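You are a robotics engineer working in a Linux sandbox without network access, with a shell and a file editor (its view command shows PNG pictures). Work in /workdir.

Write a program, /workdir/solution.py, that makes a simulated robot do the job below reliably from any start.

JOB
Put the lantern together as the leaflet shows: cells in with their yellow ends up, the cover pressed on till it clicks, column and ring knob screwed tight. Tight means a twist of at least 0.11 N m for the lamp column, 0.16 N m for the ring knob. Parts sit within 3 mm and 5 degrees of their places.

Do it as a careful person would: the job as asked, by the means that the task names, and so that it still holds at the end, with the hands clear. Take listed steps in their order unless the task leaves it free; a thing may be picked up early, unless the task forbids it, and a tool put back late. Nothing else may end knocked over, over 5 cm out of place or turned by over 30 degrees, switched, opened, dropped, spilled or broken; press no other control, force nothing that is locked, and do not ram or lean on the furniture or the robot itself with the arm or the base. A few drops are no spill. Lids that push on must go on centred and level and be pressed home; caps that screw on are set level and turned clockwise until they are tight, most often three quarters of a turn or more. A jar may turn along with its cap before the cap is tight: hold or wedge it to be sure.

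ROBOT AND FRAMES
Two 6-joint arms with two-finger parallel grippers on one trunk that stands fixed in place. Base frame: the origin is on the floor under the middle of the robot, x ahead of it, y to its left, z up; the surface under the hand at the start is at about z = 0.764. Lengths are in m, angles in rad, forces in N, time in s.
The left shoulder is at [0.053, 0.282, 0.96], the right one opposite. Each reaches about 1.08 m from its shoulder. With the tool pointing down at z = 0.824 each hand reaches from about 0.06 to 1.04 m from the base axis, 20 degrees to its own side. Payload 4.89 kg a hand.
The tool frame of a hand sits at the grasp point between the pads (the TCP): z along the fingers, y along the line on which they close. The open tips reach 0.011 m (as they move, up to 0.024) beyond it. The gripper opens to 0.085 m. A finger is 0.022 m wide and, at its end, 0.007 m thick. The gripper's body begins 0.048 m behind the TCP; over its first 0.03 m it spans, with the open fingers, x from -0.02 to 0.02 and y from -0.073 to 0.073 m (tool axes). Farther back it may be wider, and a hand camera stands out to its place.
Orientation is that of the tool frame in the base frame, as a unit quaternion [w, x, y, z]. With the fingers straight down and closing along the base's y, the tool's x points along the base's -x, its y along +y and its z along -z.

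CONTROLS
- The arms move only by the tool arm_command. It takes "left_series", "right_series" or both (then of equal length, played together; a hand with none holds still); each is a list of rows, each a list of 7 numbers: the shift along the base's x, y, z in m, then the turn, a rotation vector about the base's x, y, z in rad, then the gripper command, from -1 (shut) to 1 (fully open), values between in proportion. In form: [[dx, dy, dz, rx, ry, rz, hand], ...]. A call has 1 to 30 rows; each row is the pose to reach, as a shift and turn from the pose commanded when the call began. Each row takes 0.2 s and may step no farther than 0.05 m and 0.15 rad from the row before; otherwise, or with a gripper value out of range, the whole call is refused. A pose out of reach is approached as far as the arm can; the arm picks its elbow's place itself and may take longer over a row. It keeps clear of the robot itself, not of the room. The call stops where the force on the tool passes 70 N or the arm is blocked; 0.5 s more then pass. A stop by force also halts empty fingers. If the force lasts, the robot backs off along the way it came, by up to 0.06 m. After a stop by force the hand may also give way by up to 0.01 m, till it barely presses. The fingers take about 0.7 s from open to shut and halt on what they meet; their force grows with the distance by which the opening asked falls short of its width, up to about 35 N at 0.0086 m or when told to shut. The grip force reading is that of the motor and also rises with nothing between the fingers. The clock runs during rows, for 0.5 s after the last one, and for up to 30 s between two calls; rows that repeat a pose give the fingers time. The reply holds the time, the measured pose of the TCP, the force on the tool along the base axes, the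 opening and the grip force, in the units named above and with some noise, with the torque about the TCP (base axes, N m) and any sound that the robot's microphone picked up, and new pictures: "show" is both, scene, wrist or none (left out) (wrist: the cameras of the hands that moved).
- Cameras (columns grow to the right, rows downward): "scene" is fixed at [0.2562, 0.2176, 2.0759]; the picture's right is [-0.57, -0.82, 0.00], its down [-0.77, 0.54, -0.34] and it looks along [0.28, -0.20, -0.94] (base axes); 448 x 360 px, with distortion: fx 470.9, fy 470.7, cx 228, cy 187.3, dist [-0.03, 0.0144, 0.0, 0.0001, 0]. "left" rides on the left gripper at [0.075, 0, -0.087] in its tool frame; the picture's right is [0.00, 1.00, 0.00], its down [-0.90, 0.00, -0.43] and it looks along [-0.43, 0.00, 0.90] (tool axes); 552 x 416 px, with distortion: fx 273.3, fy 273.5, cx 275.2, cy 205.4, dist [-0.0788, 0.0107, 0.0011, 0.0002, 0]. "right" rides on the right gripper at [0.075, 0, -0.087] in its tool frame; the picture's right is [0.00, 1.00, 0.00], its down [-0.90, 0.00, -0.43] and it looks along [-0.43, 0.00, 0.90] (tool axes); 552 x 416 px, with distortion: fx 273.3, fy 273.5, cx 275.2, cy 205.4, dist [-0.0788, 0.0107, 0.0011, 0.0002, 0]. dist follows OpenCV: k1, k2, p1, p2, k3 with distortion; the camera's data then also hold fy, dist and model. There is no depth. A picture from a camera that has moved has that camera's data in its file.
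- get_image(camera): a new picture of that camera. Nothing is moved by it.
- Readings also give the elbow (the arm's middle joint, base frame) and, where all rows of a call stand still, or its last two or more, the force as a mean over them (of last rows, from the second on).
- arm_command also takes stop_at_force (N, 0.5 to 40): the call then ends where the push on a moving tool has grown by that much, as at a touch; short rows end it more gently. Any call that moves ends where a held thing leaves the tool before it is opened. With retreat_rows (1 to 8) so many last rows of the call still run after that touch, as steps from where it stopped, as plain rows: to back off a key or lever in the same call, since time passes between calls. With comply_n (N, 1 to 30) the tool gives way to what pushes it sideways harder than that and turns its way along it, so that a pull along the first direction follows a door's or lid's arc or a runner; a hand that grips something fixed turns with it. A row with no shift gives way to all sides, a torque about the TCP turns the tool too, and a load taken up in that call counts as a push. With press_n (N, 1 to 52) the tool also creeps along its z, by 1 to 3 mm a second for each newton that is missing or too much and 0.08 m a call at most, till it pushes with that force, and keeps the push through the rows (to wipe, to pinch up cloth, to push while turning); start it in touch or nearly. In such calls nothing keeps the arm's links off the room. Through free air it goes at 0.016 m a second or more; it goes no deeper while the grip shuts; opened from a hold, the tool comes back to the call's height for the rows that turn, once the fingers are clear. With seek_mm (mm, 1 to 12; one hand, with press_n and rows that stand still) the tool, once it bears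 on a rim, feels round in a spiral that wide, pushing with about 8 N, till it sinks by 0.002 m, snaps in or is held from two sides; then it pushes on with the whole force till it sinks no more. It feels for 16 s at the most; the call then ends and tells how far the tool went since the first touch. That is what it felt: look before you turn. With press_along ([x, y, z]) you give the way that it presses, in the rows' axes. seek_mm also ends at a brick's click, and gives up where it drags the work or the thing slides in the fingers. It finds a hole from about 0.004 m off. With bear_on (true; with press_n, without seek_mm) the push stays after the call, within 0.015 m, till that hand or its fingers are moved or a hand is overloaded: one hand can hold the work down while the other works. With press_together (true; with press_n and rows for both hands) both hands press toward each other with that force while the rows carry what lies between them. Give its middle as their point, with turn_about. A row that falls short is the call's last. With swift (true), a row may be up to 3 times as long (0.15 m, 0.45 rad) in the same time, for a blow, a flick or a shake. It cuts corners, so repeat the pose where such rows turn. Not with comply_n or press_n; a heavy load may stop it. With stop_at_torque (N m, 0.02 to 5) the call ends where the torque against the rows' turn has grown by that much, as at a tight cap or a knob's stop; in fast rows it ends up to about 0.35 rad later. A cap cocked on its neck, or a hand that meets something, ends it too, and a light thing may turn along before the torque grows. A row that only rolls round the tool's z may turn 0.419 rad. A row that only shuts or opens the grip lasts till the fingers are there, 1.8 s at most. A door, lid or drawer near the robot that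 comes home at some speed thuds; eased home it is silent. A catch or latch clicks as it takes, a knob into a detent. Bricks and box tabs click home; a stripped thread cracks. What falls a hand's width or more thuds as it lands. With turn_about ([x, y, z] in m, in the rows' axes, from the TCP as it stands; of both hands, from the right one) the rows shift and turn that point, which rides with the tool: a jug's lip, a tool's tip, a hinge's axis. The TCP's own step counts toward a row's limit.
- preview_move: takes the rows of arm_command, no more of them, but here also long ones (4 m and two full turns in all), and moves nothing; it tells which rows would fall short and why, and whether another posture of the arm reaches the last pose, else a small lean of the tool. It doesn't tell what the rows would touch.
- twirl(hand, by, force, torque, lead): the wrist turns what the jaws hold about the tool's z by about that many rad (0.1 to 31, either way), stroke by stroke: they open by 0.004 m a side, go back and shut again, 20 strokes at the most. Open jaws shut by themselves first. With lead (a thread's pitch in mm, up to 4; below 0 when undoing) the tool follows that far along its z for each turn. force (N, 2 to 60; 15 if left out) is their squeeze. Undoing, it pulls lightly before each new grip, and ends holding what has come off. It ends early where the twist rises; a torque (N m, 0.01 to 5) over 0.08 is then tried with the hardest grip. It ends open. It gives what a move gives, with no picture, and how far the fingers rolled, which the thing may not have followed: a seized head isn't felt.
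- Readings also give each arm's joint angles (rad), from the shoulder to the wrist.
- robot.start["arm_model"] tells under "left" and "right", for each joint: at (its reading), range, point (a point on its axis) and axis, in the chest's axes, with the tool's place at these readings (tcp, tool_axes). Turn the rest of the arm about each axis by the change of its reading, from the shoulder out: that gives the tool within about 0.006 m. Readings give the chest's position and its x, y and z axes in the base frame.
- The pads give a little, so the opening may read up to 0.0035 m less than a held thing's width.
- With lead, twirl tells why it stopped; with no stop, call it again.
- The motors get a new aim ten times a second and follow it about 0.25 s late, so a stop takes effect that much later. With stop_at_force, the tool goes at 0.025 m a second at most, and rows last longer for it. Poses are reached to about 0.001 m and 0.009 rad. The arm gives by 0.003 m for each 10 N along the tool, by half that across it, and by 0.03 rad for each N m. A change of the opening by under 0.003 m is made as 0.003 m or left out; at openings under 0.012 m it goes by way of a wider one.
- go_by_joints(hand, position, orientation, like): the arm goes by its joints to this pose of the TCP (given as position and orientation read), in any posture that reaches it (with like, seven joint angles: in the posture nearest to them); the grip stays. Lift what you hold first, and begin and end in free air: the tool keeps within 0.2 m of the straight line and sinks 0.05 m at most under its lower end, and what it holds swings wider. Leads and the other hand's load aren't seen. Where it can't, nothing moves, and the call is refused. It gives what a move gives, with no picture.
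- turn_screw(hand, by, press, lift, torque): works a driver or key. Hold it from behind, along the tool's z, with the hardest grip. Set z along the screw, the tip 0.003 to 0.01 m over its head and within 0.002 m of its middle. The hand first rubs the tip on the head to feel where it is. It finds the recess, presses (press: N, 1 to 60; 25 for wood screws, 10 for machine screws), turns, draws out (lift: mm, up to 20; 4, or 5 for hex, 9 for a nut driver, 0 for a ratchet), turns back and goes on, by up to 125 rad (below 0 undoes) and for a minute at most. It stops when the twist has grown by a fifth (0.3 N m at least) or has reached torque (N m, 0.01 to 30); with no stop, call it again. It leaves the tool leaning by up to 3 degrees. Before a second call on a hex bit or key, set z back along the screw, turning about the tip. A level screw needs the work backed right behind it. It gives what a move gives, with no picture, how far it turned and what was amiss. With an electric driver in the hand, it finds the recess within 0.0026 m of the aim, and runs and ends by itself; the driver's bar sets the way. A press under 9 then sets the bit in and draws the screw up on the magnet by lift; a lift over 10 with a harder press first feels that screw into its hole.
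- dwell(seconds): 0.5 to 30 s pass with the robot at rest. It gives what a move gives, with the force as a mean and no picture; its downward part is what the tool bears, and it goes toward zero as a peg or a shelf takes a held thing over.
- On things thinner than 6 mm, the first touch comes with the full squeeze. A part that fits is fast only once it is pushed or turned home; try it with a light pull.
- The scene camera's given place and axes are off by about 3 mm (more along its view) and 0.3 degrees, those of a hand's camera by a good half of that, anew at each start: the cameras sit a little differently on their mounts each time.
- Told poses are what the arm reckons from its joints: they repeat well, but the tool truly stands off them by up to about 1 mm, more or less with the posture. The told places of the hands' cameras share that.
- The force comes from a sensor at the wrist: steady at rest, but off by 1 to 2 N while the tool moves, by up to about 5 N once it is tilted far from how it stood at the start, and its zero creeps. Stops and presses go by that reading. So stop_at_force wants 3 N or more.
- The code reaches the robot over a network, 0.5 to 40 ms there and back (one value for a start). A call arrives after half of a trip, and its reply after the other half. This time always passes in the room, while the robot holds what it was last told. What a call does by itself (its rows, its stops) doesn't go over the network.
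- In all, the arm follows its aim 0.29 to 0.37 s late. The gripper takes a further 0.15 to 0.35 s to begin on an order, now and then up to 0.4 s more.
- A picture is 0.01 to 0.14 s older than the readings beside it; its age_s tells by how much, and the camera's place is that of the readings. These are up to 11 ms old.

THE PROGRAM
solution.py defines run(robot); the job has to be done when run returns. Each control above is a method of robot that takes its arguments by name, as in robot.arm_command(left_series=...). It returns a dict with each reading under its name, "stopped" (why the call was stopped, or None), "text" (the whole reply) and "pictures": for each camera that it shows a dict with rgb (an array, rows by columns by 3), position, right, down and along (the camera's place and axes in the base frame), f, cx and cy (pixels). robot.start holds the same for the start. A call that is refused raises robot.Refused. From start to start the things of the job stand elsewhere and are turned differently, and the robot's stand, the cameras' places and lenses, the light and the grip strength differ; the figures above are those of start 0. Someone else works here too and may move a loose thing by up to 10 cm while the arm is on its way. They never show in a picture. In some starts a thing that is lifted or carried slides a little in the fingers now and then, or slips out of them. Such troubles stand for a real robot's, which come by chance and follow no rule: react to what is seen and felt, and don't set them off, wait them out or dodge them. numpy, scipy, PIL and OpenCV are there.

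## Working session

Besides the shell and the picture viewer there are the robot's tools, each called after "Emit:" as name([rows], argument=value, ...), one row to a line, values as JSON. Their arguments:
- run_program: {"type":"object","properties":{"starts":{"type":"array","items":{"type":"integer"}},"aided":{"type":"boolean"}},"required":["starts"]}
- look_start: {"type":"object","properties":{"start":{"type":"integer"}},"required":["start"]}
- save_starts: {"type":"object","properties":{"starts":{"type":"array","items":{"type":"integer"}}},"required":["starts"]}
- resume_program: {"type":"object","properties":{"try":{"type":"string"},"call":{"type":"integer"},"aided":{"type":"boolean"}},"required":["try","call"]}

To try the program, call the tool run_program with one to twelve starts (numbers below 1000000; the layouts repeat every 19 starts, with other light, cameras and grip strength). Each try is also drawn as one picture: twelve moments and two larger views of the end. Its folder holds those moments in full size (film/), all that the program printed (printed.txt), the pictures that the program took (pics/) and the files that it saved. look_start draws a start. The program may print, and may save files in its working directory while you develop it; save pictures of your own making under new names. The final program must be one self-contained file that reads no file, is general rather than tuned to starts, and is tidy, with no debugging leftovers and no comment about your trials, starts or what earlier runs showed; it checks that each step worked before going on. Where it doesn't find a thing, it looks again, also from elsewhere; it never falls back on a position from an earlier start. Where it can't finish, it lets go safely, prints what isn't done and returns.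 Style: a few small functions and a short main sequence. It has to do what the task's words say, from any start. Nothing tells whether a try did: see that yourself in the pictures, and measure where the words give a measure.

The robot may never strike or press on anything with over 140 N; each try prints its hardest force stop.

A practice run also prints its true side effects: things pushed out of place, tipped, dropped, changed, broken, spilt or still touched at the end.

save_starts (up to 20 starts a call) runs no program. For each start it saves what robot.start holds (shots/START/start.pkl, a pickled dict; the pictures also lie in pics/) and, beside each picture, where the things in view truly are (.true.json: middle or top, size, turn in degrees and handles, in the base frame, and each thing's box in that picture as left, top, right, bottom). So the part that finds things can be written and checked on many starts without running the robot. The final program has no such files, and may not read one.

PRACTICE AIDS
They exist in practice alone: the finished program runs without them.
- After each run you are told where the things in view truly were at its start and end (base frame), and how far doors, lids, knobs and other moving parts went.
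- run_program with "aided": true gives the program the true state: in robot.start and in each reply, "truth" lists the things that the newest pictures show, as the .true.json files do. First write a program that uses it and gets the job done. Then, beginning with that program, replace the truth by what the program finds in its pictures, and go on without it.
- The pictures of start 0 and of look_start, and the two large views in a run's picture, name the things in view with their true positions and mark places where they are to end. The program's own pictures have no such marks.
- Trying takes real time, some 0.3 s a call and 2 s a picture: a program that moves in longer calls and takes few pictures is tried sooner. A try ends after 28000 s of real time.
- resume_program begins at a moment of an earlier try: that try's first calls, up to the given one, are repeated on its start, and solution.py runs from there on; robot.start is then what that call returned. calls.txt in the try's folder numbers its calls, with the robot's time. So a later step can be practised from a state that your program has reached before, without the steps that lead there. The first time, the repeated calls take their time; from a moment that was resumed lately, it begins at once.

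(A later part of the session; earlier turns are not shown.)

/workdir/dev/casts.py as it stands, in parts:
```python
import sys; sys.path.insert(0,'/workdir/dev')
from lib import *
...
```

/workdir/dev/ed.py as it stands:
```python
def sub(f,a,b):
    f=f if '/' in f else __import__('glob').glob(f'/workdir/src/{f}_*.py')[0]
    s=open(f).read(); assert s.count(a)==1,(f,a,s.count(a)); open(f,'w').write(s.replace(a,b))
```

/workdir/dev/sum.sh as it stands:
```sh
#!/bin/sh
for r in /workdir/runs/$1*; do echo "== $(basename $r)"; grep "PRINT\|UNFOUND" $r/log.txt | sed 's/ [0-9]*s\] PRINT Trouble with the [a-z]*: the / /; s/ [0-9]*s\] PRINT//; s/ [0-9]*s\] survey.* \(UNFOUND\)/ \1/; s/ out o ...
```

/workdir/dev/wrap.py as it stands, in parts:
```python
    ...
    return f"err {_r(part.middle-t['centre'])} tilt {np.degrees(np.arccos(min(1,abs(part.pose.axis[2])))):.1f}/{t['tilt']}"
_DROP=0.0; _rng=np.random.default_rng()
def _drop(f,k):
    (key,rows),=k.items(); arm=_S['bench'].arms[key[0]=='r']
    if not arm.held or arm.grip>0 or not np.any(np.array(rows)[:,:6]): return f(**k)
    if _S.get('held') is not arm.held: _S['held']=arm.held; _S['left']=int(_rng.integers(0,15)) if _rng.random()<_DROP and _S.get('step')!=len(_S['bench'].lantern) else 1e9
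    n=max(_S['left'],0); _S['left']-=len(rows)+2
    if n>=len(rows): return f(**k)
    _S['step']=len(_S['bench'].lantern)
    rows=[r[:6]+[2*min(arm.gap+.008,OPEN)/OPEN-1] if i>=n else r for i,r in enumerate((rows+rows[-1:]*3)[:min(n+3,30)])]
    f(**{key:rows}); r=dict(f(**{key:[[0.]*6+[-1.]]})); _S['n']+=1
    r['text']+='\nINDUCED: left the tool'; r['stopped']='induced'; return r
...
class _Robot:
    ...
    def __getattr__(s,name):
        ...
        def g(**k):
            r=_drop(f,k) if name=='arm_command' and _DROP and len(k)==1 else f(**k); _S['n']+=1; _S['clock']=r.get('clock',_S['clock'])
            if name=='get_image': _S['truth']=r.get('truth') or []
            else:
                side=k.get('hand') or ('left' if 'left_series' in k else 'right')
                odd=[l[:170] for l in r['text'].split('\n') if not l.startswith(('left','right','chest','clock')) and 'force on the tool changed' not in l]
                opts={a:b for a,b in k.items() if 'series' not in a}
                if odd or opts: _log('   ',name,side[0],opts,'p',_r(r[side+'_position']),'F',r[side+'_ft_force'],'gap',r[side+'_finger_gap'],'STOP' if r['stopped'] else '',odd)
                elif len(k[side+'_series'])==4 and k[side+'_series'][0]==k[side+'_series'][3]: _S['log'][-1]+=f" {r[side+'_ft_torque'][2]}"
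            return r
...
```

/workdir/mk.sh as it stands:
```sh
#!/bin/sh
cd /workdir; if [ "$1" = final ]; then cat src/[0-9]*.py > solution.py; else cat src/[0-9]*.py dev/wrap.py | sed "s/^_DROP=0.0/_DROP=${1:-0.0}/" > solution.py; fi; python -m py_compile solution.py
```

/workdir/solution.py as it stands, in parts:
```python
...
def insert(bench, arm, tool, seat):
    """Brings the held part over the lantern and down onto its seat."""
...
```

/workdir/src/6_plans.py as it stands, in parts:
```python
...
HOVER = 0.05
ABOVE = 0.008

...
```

Emit:
run_program(starts=[55,43,47,113,121,109,161,168,138,195], aided=true)

```text
start 55: the program ran to its end; ended at 660 s after 311 calls; force stops 0; side effects: none; picture: runs/033_start55/film.png
truly, at the start (base frame, m): rechargeable cell middle [0.572, 0.299, 0.804], turned 131.0 degrees; rechargeable cell middle [0.574, 0.049, 0.804], turned -90.0 degrees; rechargeable cell middle [0.582, 0.216, 0.804], turned -117.0 degrees; reflector cone middle [0.648, -0.116, 0.781], turned -16.0 degrees; lantern globe middle [0.739, -0.179, 0.819], turned 82.0 degrees; lantern hood middle [0.609, -0.269, 0.785], turned -22.0 degrees; battery cover middle [0.786, 0.263, 0.802], turned -157.0 degrees; lamp column middle [0.763, -0.12, 0.829], turned -90.0 degrees; ring knob middle [0.817, -0.052, 0.786], turned 11.0 degrees; lantern base middle [0.683, 0.02, 0.796], turned -90.0 degrees; lantern parts board middle [0.693, 0.02, 0.776], turned -90.0 degrees; blue cloth middle [0.85, 0.495, 0.776], its own corners [[0.805, 0.543, 0.767], [0.801, 0.534, 0.773], [0.785, 0.524, 0.773], [0.803, 0.542, 0.785]], 29% lying open; rubber mallet middle [0.71, -0.45, 0.793], turned 6.0 degrees; white side panel middle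 [0.802, 0.757, 0.871], turned -77.0 degrees
truly, at the end (base frame, m): reflector cone middle [0.683, 0.019, 0.87], turned -30.0 degrees; lantern globe middle [0.683, 0.019, 0.897], turned 99.0 degrees; lantern hood middle [0.683, 0.019, 0.951], turned 7.0 degrees; battery cover middle [0.683, 0.019, 0.843], turned 168.0 degrees; lamp column middle [0.683, 0.019, 0.919], turned -134.0 degrees; ring knob middle [0.683, 0.019, 0.986], turned -55.0 degrees; right tool box catch middle [0.688, -0.627, 0.896], turned to 0.0 degrees (shut 0.0, open 100.0); yellow t-shirt middle [0.412, -0.75, 0.786], its own corners (two of the hem, then the upper outer ends) [[0.361, -0.773, 0.767], [0.416, -0.744, 0.766], [0.444, -0.812, 0.765], [0.368, -0.635, 0.765]], the middle of its top edge [0.457, -0.715, 0.766], 22% lying open
truly, parts that move: right tool box catch turns from 0 (shut) to 100 (open) degrees: 0 at the start, 0 to 0 on the way, 0 at the end; left tool box catch turns from 0 (shut) to 100 (open) degrees: 0 at the start, 0 to 0 on the way, 0 at the end; tool box lid turns from 0 (shut) to 105 (open) degrees: -0 at the start, -0 to -0 on the way, -0 at the end; spray bottle trigger turns from 0 (shut) to 20 (open) degrees: -0 at the start, -0 to -0 on the way, -0 at the end
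[311] The lantern is together.
calls 311 clock 660 real 596 cpu 43

start 43: the program ran to its end; ended at 805 s after 401 calls; force stops 0; side effects: none; picture: runs/033_start43/film.png
truly, at the start (base frame, m): rechargeable cell middle [0.72, 0.368, 0.804], turned -77.0 degrees; rechargeable cell middle [0.558, 0.054, 0.804], turned 32.0 degrees; rechargeable cell middle [0.52, 0.02, 0.804], turned -162.0 degrees; reflector cone middle [0.521, -0.046, 0.781], turned -12.0 degrees; lantern globe middle [0.68, -0.134, 0.819], turned 76.0 degrees; lantern hood middle [0.498, -0.195, 0.785], turned -91.0 degrees; battery cover middle [0.739, 0.215, 0.802], turned 142.0 degrees; lamp column middle [0.713, -0.07, 0.829], turned -90.0 degrees; ring knob middle [0.795, 0.085, 0.786], turned 178.0 degrees; lantern base middle [0.633, 0.07, 0.796], turned -90.0 degrees; blue cloth middle [0.8, 0.545, 0.776], its own corners [[0.755, 0.593, 0.767], [0.751, 0.584, 0.773], [0.735, 0.574, 0.773], [0.753, 0.592, 0.785]], 29% lying open; lantern parts board middle [0.643, 0.07, 0.776], turned -90.0 degrees; teal cloth middle [0.935, 0.538, 0.785], its own corners [[0.965, 0.556, 0.767], [1.0, 0.476, 0.776], [0.894, 0.419, 0.769], [0.901, 0.637, 0.77]], 30% lying open
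truly, at the end (base frame, m): reflector cone middle [0.633, 0.071, 0.87], turned -44.0 degrees; lantern globe middle [0.634, 0.071, 0.897], turned 101.0 degrees; lantern hood middle [0.634, 0.072, 0.951], turned -74.0 degrees; battery cover middle [0.634, 0.071, 0.843], turned 141.0 degrees; lamp column middle [0.634, 0.071, 0.919], turned -102.0 degrees; ring knob middle [0.634, 0.071, 0.986], turned 90.0 degrees; right tool box catch middle [0.638, -0.577, 0.896], turned to 0.0 degrees (shut 0.0, open 100.0); yellow t-shirt middle [0.362, -0.7, 0.786], its own corners (two of the hem, then the upper outer ends) [[0.311, -0.723, 0.767], [0.366, -0.694, 0.766], [0.394, -0.762, 0.765], [0.318, -0.585, 0.765]], the middle of its top edge [0.407, -0.665, 0.766], 22% lying open; tool box lid middle [0.75, -0.687, 0.93], turned to -0.0 degrees (shut 0.0, open 105.0)
truly, parts that move: tool box lid turns from 0 (shut) to 105 (open) degrees: -0 at the start, -0 to -0 on the way, -0 at the end; left tool box catch turns from 0 (shut) to 100 (open) degrees: 0 at the start, 0 to 0 on the way, 0 at the end; right tool box catch turns from 0 (shut) to 100 (open) degrees: 0 at the start, 0 to 0 on the way, 0 at the end; spray bottle trigger turns from 0 (shut) to 20 (open) degrees: -0 at the start, -0 to -0 on the way, -0 at the end
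[401] The lantern is together.
calls 401 clock 805 real 697 cpu 72

start 47: the program ran to its end; ended at 686 s after 321 calls; force stops 0; side effects: none; picture: runs/033_start47/film.png
truly, at the start (base frame, m): rechargeable cell middle [0.723, 0.369, 0.804], turned -45.0 degrees; rechargeable cell middle [0.763, 0.195, 0.804], turned 24.0 degrees; rechargeable cell middle [0.634, 0.229, 0.804], turned 143.0 degrees; reflector cone middle [0.665, -0.019, 0.781], turned -50.0 degrees; lantern globe middle [0.922, -0.179, 0.819], turned 69.0 degrees; lantern hood middle [0.774, -0.106, 0.785], turned -29.0 degrees; battery cover middle [0.829, 0.308, 0.802], turned 14.0 degrees; lamp column middle [0.863, -0.07, 0.829], turned -90.0 degrees; ring knob middle [0.91, -0.009, 0.786], turned 134.0 degrees; lantern base middle [0.783, 0.07, 0.796], turned -90.0 degrees; lantern parts board middle [0.793, 0.07, 0.776], turned -90.0 degrees
truly, at the end (base frame, m): reflector cone middle [0.784, 0.071, 0.87], turned -82.0 degrees; lantern globe middle [0.784, 0.071, 0.897], turned 95.0 degrees; lantern hood middle [0.784, 0.071, 0.951], turned -19.0 degrees; battery cover middle [0.784, 0.071, 0.843], turned -8.0 degrees; lamp column middle [0.784, 0.071, 0.919], turned -76.0 degrees; ring knob middle [0.784, 0.071, 0.986], turned 52.0 degrees; yellow t-shirt middle [0.512, -0.7, 0.786], its own corners (two of the hem, then the upper outer ends) [[0.461, -0.723, 0.767], [0.516, -0.694, 0.766], [0.544, -0.762, 0.765], [0.468, -0.585, 0.765]], the middle of its top edge [0.557, -0.665, 0.766], 22% lying open; right tool box catch middle [0.788, -0.577, 0.896], turned to 0.0 degrees (shut 0.0, open 100.0)
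truly, parts that move: spray bottle trigger turns from 0 (shut) to 20 (open) degrees: -0 at the start, -0 to -0 on the way, -0 at the end; left tool box catch turns from 0 (shut) to 100 (open) degrees: 0 at the start, 0 to 0 on the way, 0 at the end; tool box lid turns from 0 (shut) to 105 (open) degrees: -0 at the start, -0 to -0 on the way, -0 at the end; right tool box catch turns from 0 (shut) to 100 (open) degrees: 0 at the start, 0 to 0 on the way, 0 at the end
[321] The lantern is together.
calls 321 clock 686 real 596 cpu 45

start 113: the program ran to its end; ended at 648 s after 310 calls; force stops 0; side effects: none; picture: runs/033_start113/film.png
truly, at the start (base frame, m): rechargeable cell middle [0.741, 0.207, 0.804], turned -54.0 degrees; rechargeable cell middle [0.755, -0.005, 0.804], turned -129.0 degrees; rechargeable cell middle [0.669, 0.04, 0.804], turned 70.0 degrees; reflector cone middle [0.652, -0.272, 0.781], turned 40.0 degrees; lantern globe middle [0.946, -0.318, 0.819], turned -122.0 degrees; lantern hood middle [0.623, -0.155, 0.784], turned 160.0 degrees; battery cover middle [0.842, 0.167, 0.802], turned 104.0 degrees; lamp column middle [0.863, -0.22, 0.829], turned -90.0 degrees; ring knob middle [0.944, -0.171, 0.786], turned -15.0 degrees; lantern base middle [0.783, -0.08, 0.796], turned -90.0 degrees; lantern parts board middle [0.793, -0.08, 0.776], turned -90.0 degrees; blue cloth middle [0.95, 0.395, 0.776], its own corners [[0.905, 0.443, 0.767], [0.901, 0.434, 0.773], [0.885, 0.424, 0.773], [0.903, 0.442, 0.785]], 29% lying open
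truly, at the end (base frame, m): reflector cone middle [0.784, -0.08, 0.87], turned -6.0 degrees; lantern globe middle [0.784, -0.08, 0.897], turned -108.0 degrees; lantern hood middle [0.784, -0.079, 0.951], turned 155.0 degrees; battery cover middle [0.784, -0.08, 0.843], turned 82.0 degrees; lamp column middle [0.784, -0.08, 0.919], turned -73.0 degrees; ring knob middle [0.784, -0.08, 0.986], turned 108.0 degrees
truly, parts that move: right tool box catch turns from 0 (shut) to 100 (open) degrees: 0 at the start, 0 to 0 on the way, 0 at the end
[310] The lantern is together.
calls 310 clock 648 real 593 cpu 45

start 121: the program ran to its end; ended at 790 s after 391 calls; force stops 0; side effects: none; picture: runs/033_start121/film.png
truly, at the start (base frame, m): rechargeable cell middle [0.796, 0.364, 0.773], turned 0.0 degrees; rechargeable cell middle [0.681, 0.163, 0.804], turned 51.0 degrees; rechargeable cell middle [0.647, 0.201, 0.804], turned 20.0 degrees; reflector cone middle [0.691, -0.099, 0.781], turned -70.0 degrees; lantern globe middle [0.849, -0.198, 0.819], turned -56.0 degrees; lantern hood middle [0.701, -0.203, 0.785], turned -36.0 degrees; battery cover middle [0.894, 0.269, 0.802], turned -46.0 degrees; lamp column middle [0.863, -0.12, 0.829], turned -90.0 degrees; ring knob middle [0.851, 0.161, 0.786], turned 30.0 degrees; lantern base middle [0.783, 0.02, 0.796], turned -90.0 degrees
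truly, at the end (base frame, m): reflector cone middle [0.784, 0.02, 0.87], turned -84.0 degrees; lantern globe middle [0.784, 0.021, 0.897], turned -24.0 degrees; lantern hood middle [0.784, 0.02, 0.951], turned -25.0 degrees; battery cover middle [0.784, 0.02, 0.843], turned -102.0 degrees; lamp column middle [0.784, 0.02, 0.919], turned -120.0 degrees; ring knob middle [0.784, 0.02, 0.986], turned -88.0 degrees; yellow t-shirt middle [0.512, -0.75, 0.786], its own corners (two of the hem, then the upper outer ends) [[0.461, -0.773, 0.767], [0.516, -0.744, 0.766], [0.544, -0.812, 0.765], [0.468, -0.635, 0.765]], the middle of its top edge [0.557, -0.715, 0.766], 22% lying open
truly, parts that move: right tool box catch turns from 0 (shut) to 100 (open) degrees: 0 at the start, 0 to 0 on the way, 0 at the end; tool box lid turns from 0 (shut) to 105 (open) degrees: -0 at the start, -0 to -0 on the way, -0 at the end; left tool box catch turns from 0 (shut) to 100 (open) degrees: 0 at the start, 0 to 0 on the way, 0 at the end
[391] The lantern is together.
calls 391 clock 790 real 661 cpu 64

start 109: the program ran to its end; ended at 691 s after 335 calls; force stops 0; side effects: none; picture: runs/033_start109/film.png
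truly, at the start (base frame, m): rechargeable cell middle [0.666, 0.41, 0.773], turned 1.0 degrees; rechargeable cell middle [0.666, 0.135, 0.804], turned -30.0 degrees; rechargeable cell middle [0.759, 0.151, 0.804], turned 68.0 degrees; reflector cone middle [0.632, -0.06, 0.781], turned -32.0 degrees; lantern globe middle [0.756, -0.08, 0.819], turned 76.0 degrees; lantern hood middle [0.738, -0.239, 0.784], turned -122.0 degrees; battery cover middle [0.797, 0.313, 0.802], turned 150.0 degrees; lamp column middle [0.863, -0.07, 0.829], turned -90.0 degrees; ring knob middle [0.928, -0.113, 0.786], turned 58.0 degrees; lantern base middle [0.783, 0.07, 0.796], turned -90.0 degrees
truly, at the end (base frame, m): reflector cone middle [0.785, 0.071, 0.87], turned -46.0 degrees; lantern globe middle [0.785, 0.071, 0.897], turned 93.0 degrees; lantern hood middle [0.785, 0.07, 0.951], turned -96.0 degrees; battery cover middle [0.785, 0.07, 0.843], turned 130.0 degrees; lamp column middle [0.785, 0.07, 0.919], turned -77.0 degrees; ring knob middle [0.785, 0.07, 0.986], turned 67.0 degrees; yellow t-shirt middle [0.512, -0.7, 0.786], its own corners (two of the hem, then the upper outer ends) [[0.461, -0.723, 0.767], [0.516, -0.694, 0.766], [0.544, -0.762, 0.765], [0.468, -0.585, 0.765]], the middle of its top edge [0.557, -0.665, 0.766], 22% lying open; right tool box catch middle [0.788, -0.577, 0.896], turned to 0.0 degrees (shut 0.0, open 100.0)
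truly, parts that move: right tool box catch turns from 0 (shut) to 100 (open) degrees: 0 at the start, 0 to 0 on the way, 0 at the end; tool box lid turns from 0 (shut) to 105 (open) degrees: -0 at the start, -0 to -0 on the way, -0 at the end
[335] The lantern is together.
calls 335 clock 691 real 606 cpu 44

start 161: the program ran to its end; ended at 727 s after 344 calls; force stops 0; side effects: none; picture: runs/033_start161/film.png
truly, at the start (base frame, m): rechargeable cell middle [0.723, 0.369, 0.804], turned -45.0 degrees; rechargeable cell middle [0.763, 0.195, 0.804], turned 24.0 degrees; rechargeable cell middle [0.634, 0.229, 0.804], turned 143.0 degrees; reflector cone middle [0.665, -0.019, 0.781], turned -50.0 degrees; lantern globe middle [0.922, -0.179, 0.819], turned 69.0 degrees; lantern hood middle [0.774, -0.106, 0.785], turned -29.0 degrees; battery cover middle [0.829, 0.308, 0.802], turned 14.0 degrees; lamp column middle [0.863, -0.07, 0.829], turned -90.0 degrees; ring knob middle [0.91, -0.009, 0.786], turned 134.0 degrees; lantern base middle [0.783, 0.07, 0.796], turned -90.0 degrees; lantern parts board middle [0.793, 0.07, 0.776], turned -90.0 degrees
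truly, at the end (base frame, m): reflector cone middle [0.781, 0.074, 0.87], turned -19.0 degrees; lantern globe middle [0.782, 0.074, 0.897], turned 100.0 degrees; lantern hood middle [0.782, 0.074, 0.951], turned -15.0 degrees; battery cover middle [0.782, 0.074, 0.843], turned -11.0 degrees; ring knob middle [0.782, 0.074, 0.986], turned 58.0 degrees; yellow t-shirt middle [0.512, -0.7, 0.786], its own corners (two of the hem, then the upper outer ends) [[0.461, -0.723, 0.767], [0.516, -0.694, 0.766], [0.544, -0.762, 0.765], [0.468, -0.585, 0.765]], the middle of its top edge [0.557, -0.665, 0.766], 22% lying open; right tool box catch middle [0.788, -0.577, 0.896], turned to 0.0 degrees (shut 0.0, open 100.0)
truly, parts that move: right tool box catch turns from 0 (shut) to 100 (open) degrees: 0 at the start, 0 to 0 on the way, 0 at the end; spray bottle trigger turns from 0 (shut) to 20 (open) degrees: -0 at the start, -0 to -0 on the way, -0 at the end; left tool box catch turns from 0 (shut) to 100 (open) degrees: 0 at the start, 0 to 0 on the way, 0 at the end; tool box lid turns from 0 (shut) to 105 (open) degrees: -0 at the start, -0 to -0 on the way, -0 at the end
[344] The lantern is together.
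calls 344 clock 727 real 644 cpu 46

start 168: the program ran to its end; ended at 672 s after 330 calls; force stops 0; side effects: none; picture: runs/033_start168/film.png
truly, at the start (base frame, m): rechargeable cell middle [0.578, 0.179, 0.804], turned 178.0 degrees; rechargeable cell middle [0.589, 0.073, 0.804], turned 40.0 degrees; rechargeable cell middle [0.486, -0.023, 0.773], turned -90.0 degrees; reflector cone middle [0.662, -0.25, 0.781], turned -13.0 degrees; lantern globe middle [0.576, -0.259, 0.819], turned -57.0 degrees; lantern hood middle [0.591, -0.374, 0.785], turned -74.0 degrees; battery cover middle [0.796, 0.091, 0.802], turned 95.0 degrees; lamp column middle [0.763, -0.22, 0.829], turned -90.0 degrees; ring knob middle [0.68, 0.036, 0.786], turned -114.0 degrees; lantern base middle [0.683, -0.08, 0.796], turned -90.0 degrees; blue cloth middle [0.85, 0.395, 0.776], its own corners [[0.805, 0.443, 0.767], [0.801, 0.434, 0.773], [0.785, 0.424, 0.773], [0.803, 0.442, 0.785]], 29% lying open; lantern parts board middle [0.693, -0.08, 0.776], turned -90.0 degrees; teal cloth middle [0.985, 0.388, 0.785], its own corners [[1.015, 0.406, 0.767], [1.05, 0.326, 0.776], [0.944, 0.269, 0.769], [0.951, 0.487, 0.77]], 30% lying open
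truly, at the end (base frame, m): reflector cone middle [0.685, -0.081, 0.87], turned 123.0 degrees; lantern globe middle [0.685, -0.081, 0.897], turned -42.0 degrees; lantern hood middle [0.685, -0.081, 0.951], turned -47.0 degrees; battery cover middle [0.685, -0.081, 0.843], turned 74.0 degrees; lamp column middle [0.685, -0.081, 0.919], turned -75.0 degrees; ring knob middle [0.685, -0.081, 0.986], turned 40.0 degrees
truly, parts that move: right tool box catch turns from 0 (shut) to 100 (open) degrees: 0 at the start, 0 to 0 on the way, 0 at the end; spray bottle trigger turns from 0 (shut) to 20 (open) degrees: -0 at the start, -0 to -0 on the way, -0 at the end
[330] The lantern is together.
calls 330 clock 672 real 588 cpu 44

start 138: the program ran to its end; ended at 642 s after 301 calls; force stops 0; side effects: none; picture: runs/033_start138/film.png
truly, at the start (base frame, m): rechargeable cell middle [0.72, 0.368, 0.804], turned -77.0 degrees; rechargeable cell middle [0.558, 0.054, 0.804], turned 32.0 degrees; rechargeable cell middle [0.52, 0.02, 0.804], turned -162.0 degrees; reflector cone middle [0.521, -0.046, 0.781], turned -12.0 degrees; lantern globe middle [0.68, -0.134, 0.819], turned 77.0 degrees; lantern hood middle [0.498, -0.195, 0.785], turned -91.0 degrees; battery cover middle [0.739, 0.215, 0.802], turned 142.0 degrees; lamp column middle [0.713, -0.07, 0.829], turned -90.0 degrees; ring knob middle [0.795, 0.086, 0.786], turned 178.0 degrees; lantern base middle [0.633, 0.07, 0.796], turned -90.0 degrees; lantern parts board middle [0.643, 0.07, 0.776], turned -90.0 degrees; rubber mallet middle [0.66, -0.4, 0.793], turned 6.0 degrees; blue cloth middle [0.8, 0.545, 0.776], its own corners [[0.755, 0.594, 0.767], [0.75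, 0.584, 0.773], [0.735, 0.574, 0.773], [0.752, 0.592, 0.785]], 29% lying open
truly, at the end (base frame, m): reflector cone middle [0.635, 0.071, 0.87], turned -42.0 degrees; lantern globe middle [0.635, 0.071, 0.897], turned 98.0 degrees; lantern hood middle [0.636, 0.071, 0.951], turned -79.0 degrees; battery cover middle [0.635, 0.07, 0.843], turned 121.0 degrees; ring knob middle [0.635, 0.07, 0.986], turned -67.0 degrees; right tool box catch middle [0.638, -0.577, 0.896], turned to 0.0 degrees (shut 0.0, open 100.0); yellow t-shirt middle [0.362, -0.7, 0.786], its own corners (two of the hem, then the upper outer ends) [[0.311, -0.723, 0.767], [0.366, -0.694, 0.766], [0.394, -0.762, 0.765], [0.318, -0.585, 0.765]], the middle of its top edge [0.407, -0.665, 0.766], 22% lying open; tool box lid middle [0.75, -0.687, 0.93], turned to -0.0 degrees (shut 0.0, open 105.0)
truly, parts that move: right tool box catch turns from 0 (shut) to 100 (open) degrees: 0 at the start, 0 to 0 on the way, 0 at the end; tool box lid turns from 0 (shut) to 105 (open) degrees: -0 at the start, -0 to -0 on the way, -0 at the end; left tool box catch turns from 0 (shut) to 100 (open) degrees: 0 at the start, 0 to 0 on the way, 0 at the end; spray bottle trigger turns from 0 (shut) to 20 (open) degrees: -0 at the start, -0 to -0 on the way, -0 at the end
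[301] The lantern is together.
calls 301 clock 642 real 579 cpu 42

start 195: the program ran to its end; ended at 677 s after 324 calls; force stops 0; side effects: none; picture: runs/033_start195/film.png
truly, at the start (base frame, m): rechargeable cell middle [0.72, 0.368, 0.804], turned -77.0 degrees; rechargeable cell middle [0.558, 0.054, 0.804], turned 32.0 degrees; rechargeable cell middle [0.52, 0.02, 0.804], turned -162.0 degrees; reflector cone middle [0.521, -0.046, 0.781], turned -12.0 degrees; lantern globe middle [0.68, -0.134, 0.819], turned 76.0 degrees; lantern hood middle [0.498, -0.195, 0.785], turned -91.0 degrees; battery cover middle [0.739, 0.215, 0.802], turned 142.0 degrees; lamp column middle [0.713, -0.07, 0.829], turned -90.0 degrees; ring knob middle [0.795, 0.085, 0.786], turned 178.0 degrees; lantern base middle [0.633, 0.07, 0.796], turned -90.0 degrees; lantern parts board middle [0.643, 0.07, 0.776], turned -90.0 degrees; rubber mallet middle [0.66, -0.4, 0.793], turned 6.0 degrees
truly, at the end (base frame, m): reflector cone middle [0.634, 0.07, 0.87], turned -41.0 degrees; lantern globe middle [0.634, 0.07, 0.897], turned 96.0 degrees; lantern hood middle [0.634, 0.07, 0.951], turned -77.0 degrees; battery cover middle [0.634, 0.07, 0.843], turned 120.0 degrees; ring knob middle [0.634, 0.07, 0.986], turned -90.0 degrees; right tool box catch middle [0.638, -0.577, 0.896], turned to 0.0 degrees (shut 0.0, open 100.0); yellow t-shirt middle [0.362, -0.7, 0.786], its own corners (two of the hem, then the upper outer ends) [[0.311, -0.723, 0.767], [0.366, -0.694, 0.766], [0.394, -0.762, 0.765], [0.318, -0.585, 0.765]], the middle of its top edge [0.407, -0.665, 0.766], 22% lying open; tool box lid middle [0.75, -0.687, 0.93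], turned to -0.0 degrees (shut 0.0, open 105.0)
truly, parts that move: left tool box catch turns from 0 (shut) to 100 (open) degrees: 0 at the start, 0 to 0 on the way, 0 at the end; right tool box catch turns from 0 (shut) to 100 (open) degrees: 0 at the start, 0 to 0 on the way, 0 at the end; tool box lid turns from 0 (shut) to 105 (open) degrees: -0 at the start, -0 to -0 on the way, -0 at the end; spray bottle trigger turns from 0 (shut) to 20 (open) degrees: -0 at the start, -0 to -0 on the way, -0 at the end
[324] The lantern is together.
calls 324 clock 676 real 631 cpu 42
```

```bash
cd /workdir && dev/sum.sh 028 900 | grep -v "^$"; grep -h "caught" runs/028*/log.txt
```

```text
== 028*grep: /workdir/runs/028*/log.txt: No such file or directory
grep: runs/028*/log.txt: No such file or directory
```

```bash
cd /workdir && dev/sum.sh 033 900 | grep -v "^$"; grep -h "caught" runs/033*/log.txt
cp -r src tmp/src_033
```

```text
== 033_start109
[335 The lantern is together. 
== 033_start113
[310 The lantern is together. 
== 033_start121
[134 cover slipped. [317 knob slipped. [391 The lantern is together. 
== 033_start138
[301 The lantern is together. 
== 033_start161
[344 The lantern is together. 
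== 033_start168
[330 The lantern is together. 
== 033_start195
[324 The lantern is together. 
== 033_start43
[190 cone is no longer where it was. [286 knob slipped. [401 The lantern is together. 
== 033_start47
[321 The lantern is together. 
== 033_start55
[311 The lantern is together. 
[143 221s]   caught False -0.2
[150 245s]   caught False -0.2
[301 559s]   caught False 0.5
[270 490s]   caught False 0.0
```

```bash
cd /workdir && for r in runs/033* runs/026*; do grep -q caught $r/log.txt && { echo $r; grep -B5 -A4 "caught" $r/log.txt | grep -v "'stop_at_force': 6" | cut -c1-215; }; done
```

```text
runs/033_start161
[139 215s]   gauge 0.51 [1.2, 1.5, 82.2] ax [-0.016, -0.012, -1.0] err [-0.7, 0.5, 4.6] tilt 1.1/1
[139 215s]   lantern 0.46 last 0.50 [784.0, 73.9, 771.9] err [-1.0, 0.9, -0.1] tilt 0.0/0
[139 215s]   goal [784.2, 73.4, 943.2]
[141 218s]     arm_command r {'stop_at_force': 5} p [784.5, 74.8, 952.1] F [0.0, -0.2, 0.7] gap 0.0236 STOP []
[143 221s]     arm_command r {'stop_at_force': 5} p [784.4, 74.8, 952.1] F [-1.3, -0.4, 0.1] gap 0.0236 STOP []
[143 221s]   caught False -0.2
[144 238s]     arm_command r {'press_n': 8, 'press_along': [0, 0, -1], 'seek_mm': 3} p [781.5, 73.9, 952.1] F [-0.2, -3.2, 8.0] gap 0.0236  ['the right tool went since the first touch: [-0.0025, -0.0009, 0.0001]']
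[148 242s]     arm_command r {'stop_at_force': 5} p [780.6, 74.7, 952.3] F [0.2, -1.5, 0.8] gap 0.0236 STOP []
[150 245s]     arm_command r {'stop_at_force': 5} p [780.6, 74.6, 952.2] F [-1.1, -0.8, 0.4] gap 0.0236 STOP []
[150 245s]   caught False -0.2
[153 247s]   gauge 0.53 [1.2, 0.9, 86.8] ax [-0.032, -0.005, -0.999] err [-0.4, 0.8, 0.3] tilt 0.8/0
[153 247s]   lantern 0.44 last 0.48 [781.2, 74.8, 771.9] err [-0.8, 0.8, -0.1] tilt 0.0/0
[153 247s]   goal [780.0, 73.6, 947.7]
[155 249s]     arm_command r {'stop_at_force': 5} p [780.3, 73.9, 952.1] F [-0.1, 0.3, 0.5] gap 0.0236 STOP []
--
[297 554s]   gauge 0.45 [-0.1, 0.3, 27.9] ax [0.002, -0.001, -1.0] err [-1.2, 0.4, -0.7] tilt 0.3/0
[297 554s]   lantern 0.45 last 0.57 [780.9, 74.4, 772.0] err [-0.1, 0.4, -0.0] tilt 0.0/0
[297 554s]   goal [780.8, 74.1, 991.8]
[299 556s]     arm_command l {'stop_at_force': 5} p [781.8, 73.8, 1003.5] F [0.0, 1.2, 1.5] gap 0.0276 STOP []
[301 559s]     arm_command l {'stop_at_force': 5} p [781.0, 74.1, 998.0] F [-0.9, 1.1, 0.1] gap 0.0276  []
[301 559s]   caught False 0.5
[302 576s]     arm_command l {'press_n': 8, 'press_along': [0, 0, -1], 'seek_mm': 3} p [779.8, 74.7, 995.2] F [2.3, -1.0, 9.2] gap 0.0276  ['the left tool went since the first touch: [-0.001, 0.0008, -0.0009]']
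[305 580s]     arm_command l {'stop_at_force': 5} p [779.2, 75.3, 995.4] F [1.5, 0.0, 0.7] gap 0.0276 STOP []
[309 588s]     arm_command r {'stop_at_force': 4} p [771.4, 69.0, 867.4] F [2.8, 0.8, 0.2] gap 0.064 STOP []
[310 590s]     arm_command r {'press_n': 15, 'press_along': [0, 0, -1], 'bear_on': True} p [771.5, 69.1, 866.5] F [1.8, 0.6, 15.1] gap 0.064  []
runs/033_start55
[266 484s]   gauge 0.31 [0.3, 0.1, 28.2] ax [-0.0, -0.0, -1.0] err [-2.7, -0.8, -0.6] tilt 0.2/1
[266 484s]   lantern 0.55 last 0.59 [682.3, 21.6, 771.9] err [0.3, 1.6, -0.1] tilt 0.0/0
[266 484s]   goal [682.5, 21.7, 992.1]
[268 487s]     arm_command r {'stop_at_force': 5} p [682.7, 21.4, 1003.6] F [-0.2, 0.4, 1.5] gap 0.028 STOP []
[270 490s]     arm_command r {'stop_at_force': 5} p [682.5, 21.5, 1003.9] F [-0.1, 0.6, 1.1] gap 0.028 STOP []
[270 490s]   caught False 0.0
[271 507s]     arm_command r {'press_n': 8, 'press_along': [0, 0, -1], 'seek_mm': 3} p [681.6, 19.3, 1003.9] F [1.1, 3.3, 6.8] gap 0.028  ['the right tool went since the first touch: [-0.001, -0.0021, 0.0002]']
[273 509s]     arm_command r {'stop_at_force': 5} p [680.9, 18.7, 996.3] F [-0.6, 0.5, 1.1] gap 0.028 STOP []
[277 518s]     arm_command l {'stop_at_force': 4} p [673.0, 26.8, 865.6] F [0.0, 1.2, 5.6] gap 0.0643 STOP []
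[278 519s]     arm_command l {'press_n': 15, 'press_along': [0, 0, -1], 'bear_on': True} p [672.9, 26.9, 865.4] F [-0.2, 1.6, 14.6] gap 0.0643  []
runs/026_start35
[315 593s]   gauge 0.38 [2.1, -0.1, 24.3] ax [0.042, -0.001, -0.999] err [-2.7, 0.4, 2.8] tilt 2.5/0
[315 593s]   lantern 0.50 last 0.59 [683.0, -82.2, 772.4] err [0.0, -1.2, 0.4] tilt 0.0/0
[315 593s]   goal [685.8, -83.7, 988.6]
[317 596s]     arm_command l {'stop_at_force': 5} p [685.1, -83.0, 995.8] F [-1.2, 0.8, 2.1] gap 0.0276 STOP []
[319 599s]     arm_command l {'stop_at_force': 5} p [685.0, -83.3, 995.5] F [-1.3, -0.1, 1.5] gap 0.0276 STOP []
[319 599s]   caught False 0.9
[320 616s]     arm_command l {'press_n': 8, 'press_along': [0, 0, -1], 'seek_mm': 3} p [683.2, -84.5, 994.9] F [2.7, -1.3, 6.6] gap 0.0276  ['the left tool went since the first touch: [-0.0021, -0.0011, -0.0004]']
[323 619s]     arm_command l {'stop_at_force': 5} p [682.7, -84.0, 995.1] F [1.3, -0.5, 1.5] gap 0.0276 STOP []
[327 627s]     arm_command r {'stop_at_force': 4} p [673.4, -88.0, 866.5] F [0.9, 3.6, 0.3] gap 0.0639 STOP []
[328 629s]     arm_command r {'press_n': 15, 'press_along': [0, 0, -1], 'bear_on': True} p [673.1, -88.0, 866.2] F [0.5, 2.8, 15.0] gap 0.0645  []
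runs/026_start40
[232 443s]   gauge 0.42 [-3.1, -1.2, 93.9] ax [0.035, 0.017, -0.999] err [-0.5, 0.5, 0.8] tilt 2.1/2
[232 443s]   lantern 0.27 last 0.33 [782.2, -21.7, 772.2] err [-0.8, 4.3, -6.8] tilt 0.0/9
[232 443s]   goal [782.4, -22.0, 943.1]
[234 449s]     arm_command r {'stop_at_force': 5} p [782.6, -22.5, 973.7] F [0.5, 0.5, 0.7] gap 0.0567 STOP []
[236 452s]     arm_command r {'stop_at_force': 5} p [782.6, -22.7, 973.8] F [0.7, -0.2, -0.1] gap 0.0567 STOP []
[236 452s]   caught False -0.8
[237 459s]     arm_command r {'press_n': 8, 'press_along': [0, 0, -1], 'seek_mm': 3} p [782.8, -26.9, 944.2] F [-0.3, -0.4, 0.6] gap 0.0567 STOP ['the right tool went since the first touch: [0.0004, -0.0047, -0.0292
[238 460s]     arm_command r {'stop_at_force': 5} p [782.8, -27.1, 944.1] F [0.7, -0.7, 1.0] gap 0.0567 STOP []
[241 462s]   lantern 0.47 last 0.66 [782.6, -29.8, 772.2] err [0.6, 1.2, 0.2] tilt 0.0/0
[241 462s] plan hood ('right', 0.36, 'direct', 'hand', [0.0, -0.0, 41.2], [32.0, 20.0])
--
[333 616s]   gauge 0.51 [-0.4, 0.0, 28.1] ax [-0.001, 0.002, -1.0] err [-1.0, -0.2, -0.3] tilt 0.2/1
[333 616s]   lantern 0.47 last 0.68 [783.3, -30.1, 772.3] err [1.3, 0.9, 0.3] tilt 0.0/0
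[333 616s]   goal [783.0, -30.3, 992.4]
[335 618s]     arm_command r {'stop_at_force': 5} p [783.6, -30.0, 1002.1] F [-0.5, 0.5, -0.1] gap 0.0276 STOP []
[337 621s]     arm_command r {'stop_at_force': 5} p [783.0, -30.0, 998.0] F [-0.3, -0.5, 0.4] gap 0.0276  []
[337 621s]   caught False 0.4
[338 638s]     arm_command r {'press_n': 8, 'press_along': [0, 0, -1], 'seek_mm': 3} p [784.2, -30.2, 995.8] F [0.5, -2.3, 8.3] gap 0.0276  ['the right tool went since the first touch: [0.0014, -0.0003, -0.0005]']
[341 641s]     arm_command r {'stop_at_force': 5} p [784.4, -30.3, 995.9] F [0.7, -1.2, 0.7] gap 0.0276 STOP []
[345 650s]     arm_command l {'stop_at_force': 4} p [773.7, -24.3, 867.1] F [0.2, 0.6, 2.1] gap 0.064 STOP []
[346 651s]     arm_command l {'press_n': 15, 'press_along': [0, 0, -1], 'bear_on': True} p [773.5, -24.3, 866.7] F [-0.1, 0.9, 14.4] gap 0.064  []
```

```bash
cd /workdir && sed -i 's/^ABOVE = 0.008/ABOVE = 0.02  # a part crosses this high over the lantern, as it may have slid down in the fingers/' src/6_plans.py && OMP_NUM_THREADS=1 python dev/plan_test.py 0 1 2 3 4 5 6 7 8 9 10 11 12 13 14 15 16 17 18 | sed 's/{[^}]*}//g' | cut -c1-200
```

```text
0  celL:0.7 cel~R:1.1 celL:0.7 cel~L:1.1 celR:0.7 covL:0.4 colR:0.4 conR:2.2 gloR:0.7 hooR:0.3 kno~R:3.0 knoR:0.6 3s
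1  celL:0.8 celL:0.7 celL:0.8 covL:0.4 colR:0.5 conR:2.3 gloR:1.1/0.25 hooL:0.4 kno~R:2.1 knoL:0.7 3s
2  celL:0.8 celR:0.7 celL:0.8 covR:1.0/0.25 colR:0.4 conR:2.1 gloR:0.7 hooR:0.4 kno~L:1.5 knoR:0.6 3s
3  celL:0.7 celL:0.7 cel~L:1.3 celR:0.8 covL:0.4 colR:0.4 conR:2.4 gloR:0.6 hooR:0.3 kno~L:2.4 knoR:0.6 4s
4  celR:0.7 celR:0.7 celR:0.8 covL:0.4 colR:0.4 conR:2.3 gloR:0.7 hooR:0.3 kno~R:1.6 kno~R:1.1 knoR:0.6 5s
5  celL:0.7 celL:0.7 celR:0.7 covL:0.4 colR:0.4 conR:2.2 gloR:0.7 hooR:0.3 kno~L:3.2 knoR:0.6 3s
6  celL:0.8 celR:0.7 celL:0.7 covL:0.4 colR:0.4 conR:2.3 gloR:0.7 hooR:0.4 kno~L:1.5 knoR:0.6 3s
7  celL:0.7 celL:0.7 cel~L:1.3 celR:0.8 covL:0.4 colR:0.5 conR:2.3 gloR:1.1/0.25 hooR:0.8 kno~L:0.8 kno~L:1.1 knoL:0.6 3s
8  celR:0.7 celL:0.7 cel~L:1.2 celL:0.7 covL:0.4 colR:0.4 conR:2.2 gloR:0.7 hooR:0.3 kno~L:1.5 knoL:0.6 3s
9  celL:0.7 celL:0.8 celL:0.7 covL:0.4 colR:1.7 conR:2.3 gloR:1.1/0.25 hooL:0.6 kno~R:1.5 kno~R:1.5 knoL:0.6 4s
10  celL:0.8 celL:0.7 celL:0.8 covL:1.0/0.25 colR:0.4 conR:2.3 gloR:0.6 hooR:0.4 kno~R:3.0 knoR:0.7 3s
11  celL:0.6 celL:0.7 cel~L:1.0 celL:0.7 covL:0.4 colR:0.4 conR:2.2 gloR:0.7 hooR:0.3 kno~R:2.2[44+20] kno~R:1.5 knoR:0.6 3s
12  celL:0.7 cel~L:1.2 celL:0.7 cel~R:1.3 celL:0.7 covL:0.4 colR:0.4 conR:2.3 gloR:0.8 hooR:0.3 kno~L:2.8 knoL:0.6 3s
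13  celR:0.8 celL:0.7 celR:0.8 covL:1.0/0.25 colR:0.4 conR:2.1 gloR:1.8/0.65 hooR:0.3 kno~R:0.9 kno~R:1.1 knoR:0.7 3s
14  celL:0.7 celL:0.8 cel~L:1.2 celL:0.8 covL:0.4 colR:1.7 conR:2.2 gloL:0.7 hooR:0.9/0.25 kno~R:1.5 kno~R:1.5 knoL:0.6 4s
15  celL:0.7 celL:0.7 cel~L:1.1 celR:0.8 covL:0.4 colR:0.4 conR:2.2 gloR:0.6 hooR:0.4 kno~L:1.1 kno~R:1.2 knoR:0.6 4s
16  celL:0.7 celL:0.7 cel~R:1.1 celR:0.7 covL:0.4 colR:0.4 conR:2.4 gloR:0.6 hooR:0.3 kno~R:1.3 knoL:0.6 3s
17  celL:0.7 celL:0.7 celL:0.7 covL:0.4 colR:0.4 conR:2.3 gloR:0.7 hooR:0.3 kno~R:1.7 knoR:0.6 3s
18  celL:1.2/0.25 celR:0.8 celR:0.8 covL:0.6 colR:0.4 conR:2.2 gloR:1.1/0.25 hooR:0.3 kno~R:2.1 knoR:0.7 4s
```

```bash
cd /workdir && grep -h "PRINT Trouble" runs/0{19,2[0-3],26,27,33}*/log.txt | sed 's/.*PRINT Trouble with the [a-z]*: //' | sort | uniq -c | sort -rn; ls -d runs/0{19,2[0-3],26,27,33}* | wc -l
```

```text
     12 the board with the base is not to be seen.
      7 the cell slipped out of the fingers.
      5 no cell is found that can be taken.
      4 the knob slipped out of the fingers.
      3 the right hand fell short of its aim.
      3 the cover slipped out of the fingers.
      3 the cover did not click.
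      3 the cone is no longer where it was.
      2 the left hand fell short of its aim.
      2 the knob is no longer where it was.
      2 the cover is no longer where it was.
      2 the base is not where it was seen.
      1 the hood slipped out of the fingers.
      1 the hood is no longer where it was.
      1 the globe slipped out of the fingers.
      1 the cone slipped out of the fingers.
51
```

```bash
cd /workdir && for r in runs/0{19,2[0-3],26,27,33}*; do awk -v r=$(basename $r) '/stop_at_force.: 6/{t=$2; sub(/s\]/,"",t); g=t; p=$0; sub(/.* p \[/,"",p); sub(/\].*/,"",p)} /left the tool/ && !/SHORT/ && /arm_command/ {t=$2; sub(/s\]/,"",t); q=$0; sub(/.* p \[/,"",q); sub(/\].*/,"",q); s=r" dt="t-g" from "p" at "q} /slipped/{print s, $9}' $r/log.txt; done
```

```text
019_start7 dt=3 from 797.2, 386.0, 791.3 at 797.2, 386.2, 816.5 cell
023_start15 dt=5 from 573.9, -41.9, 859.6 at 574.2, -42.1, 1056.2 globe
023_start17 dt=5 from 582.9, 215.2, 843.3 at 670.3, -0.8, 945.7 cell
023_start17 dt=4 from 642.5, 73.4, 842.6 at 641.9, 73.7, 945.9 cell
023_start19 dt=5 from 655.5, 222.5, 843.0 at 671.2, -8.9, 898.8 cell
023_start19 dt=3 from 560.5, -8.9, 842.6 at 560.4, -9.0, 870.8 cell
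023_start21 dt=5 from 908.1, -60.5, 834.2 at 882.8, -35.4, 901.6 cover
023_start21 dt=4 from 617.7, -299.4, 797.6 at 618.3, -299.3, 999.2 cone
026_start37 dt=3 from 754.2, -4.7, 842.4 at 756.2, -2.1, 870.3 cell
026_start37 dt=4 from 617.6, -155.3, 812.4 at 617.3, -155.2, 836.6 hood
026_start40 dt=4 from 898.1, 91.8, 802.3 at 898.0, 91.4, 901.6 knob
026_start68 dt=8 from 809.8, -54.2, 800.7 at 657.6, -102.0, 876.3 knob
027_start43 dt=4 from 720.0, 368.1, 842.7 at 688.7, 295.0, 871.1 cell
027_start43 dt=14 from 738.7, 214.2, 832.1 at 632.7, 68.8, 886.7 cover
033_start121 dt=4 from 893.6, 268.9, 832.7 at 894.0, 268.8, 883.7 cover
033_start121 dt=7 from 696.5, -76.1, 802.2 at 676.9, -79.9, 851.8 knob
033_start43 dt=11 from 792.1, 89.6, 803.6 at 591.0, -54.7, 998.5 knobawk: fatal: cannot open file `runs/020_start14/log.txt' for reading: No such file or directory
awk: fatal: cannot open file `runs/021_start14/log.txt' for reading: No such file or directory
awk: fatal: cannot open file `runs/022_start5/log.txt' for reading: No such file or directory
```

```bash
cd /workdir && cat > tmp/e3.py <<'EOF'
import sys; sys.path.insert(0,'/workdir/dev')
from ed import sub
W='/workdir/dev/wrap.py'
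sub(W,"""    (key,rows),=k.items(); arm=""","""    (key,rows),=[i for i in k.items() if 'series' in i[0]]; o={a:b for a,b in k.items() if a!=key}; arm=""")
sub(W,"""int(_rng.integers(0,15))""","""int(_rng.integers(*_WHEN))""")
sub(W,"""_DROP=0.0;""","""_DROP=0.0; _WHEN=(15,55);""")
sub(W,"""    f(**{key:rows}); r=""","""    f(**{key:rows},**o); r=""")
sub(W,"""_DROP and len(k)==1 else""","""_DROP and 'press_n' not in k else""")
EOF
python tmp/e3.py && ./mk.sh 0.3 && grep -n "^_DROP" solution.py
```

```text
1533:_DROP=0.3; _WHEN=(15,55); _rng=np.random.default_rng()
```

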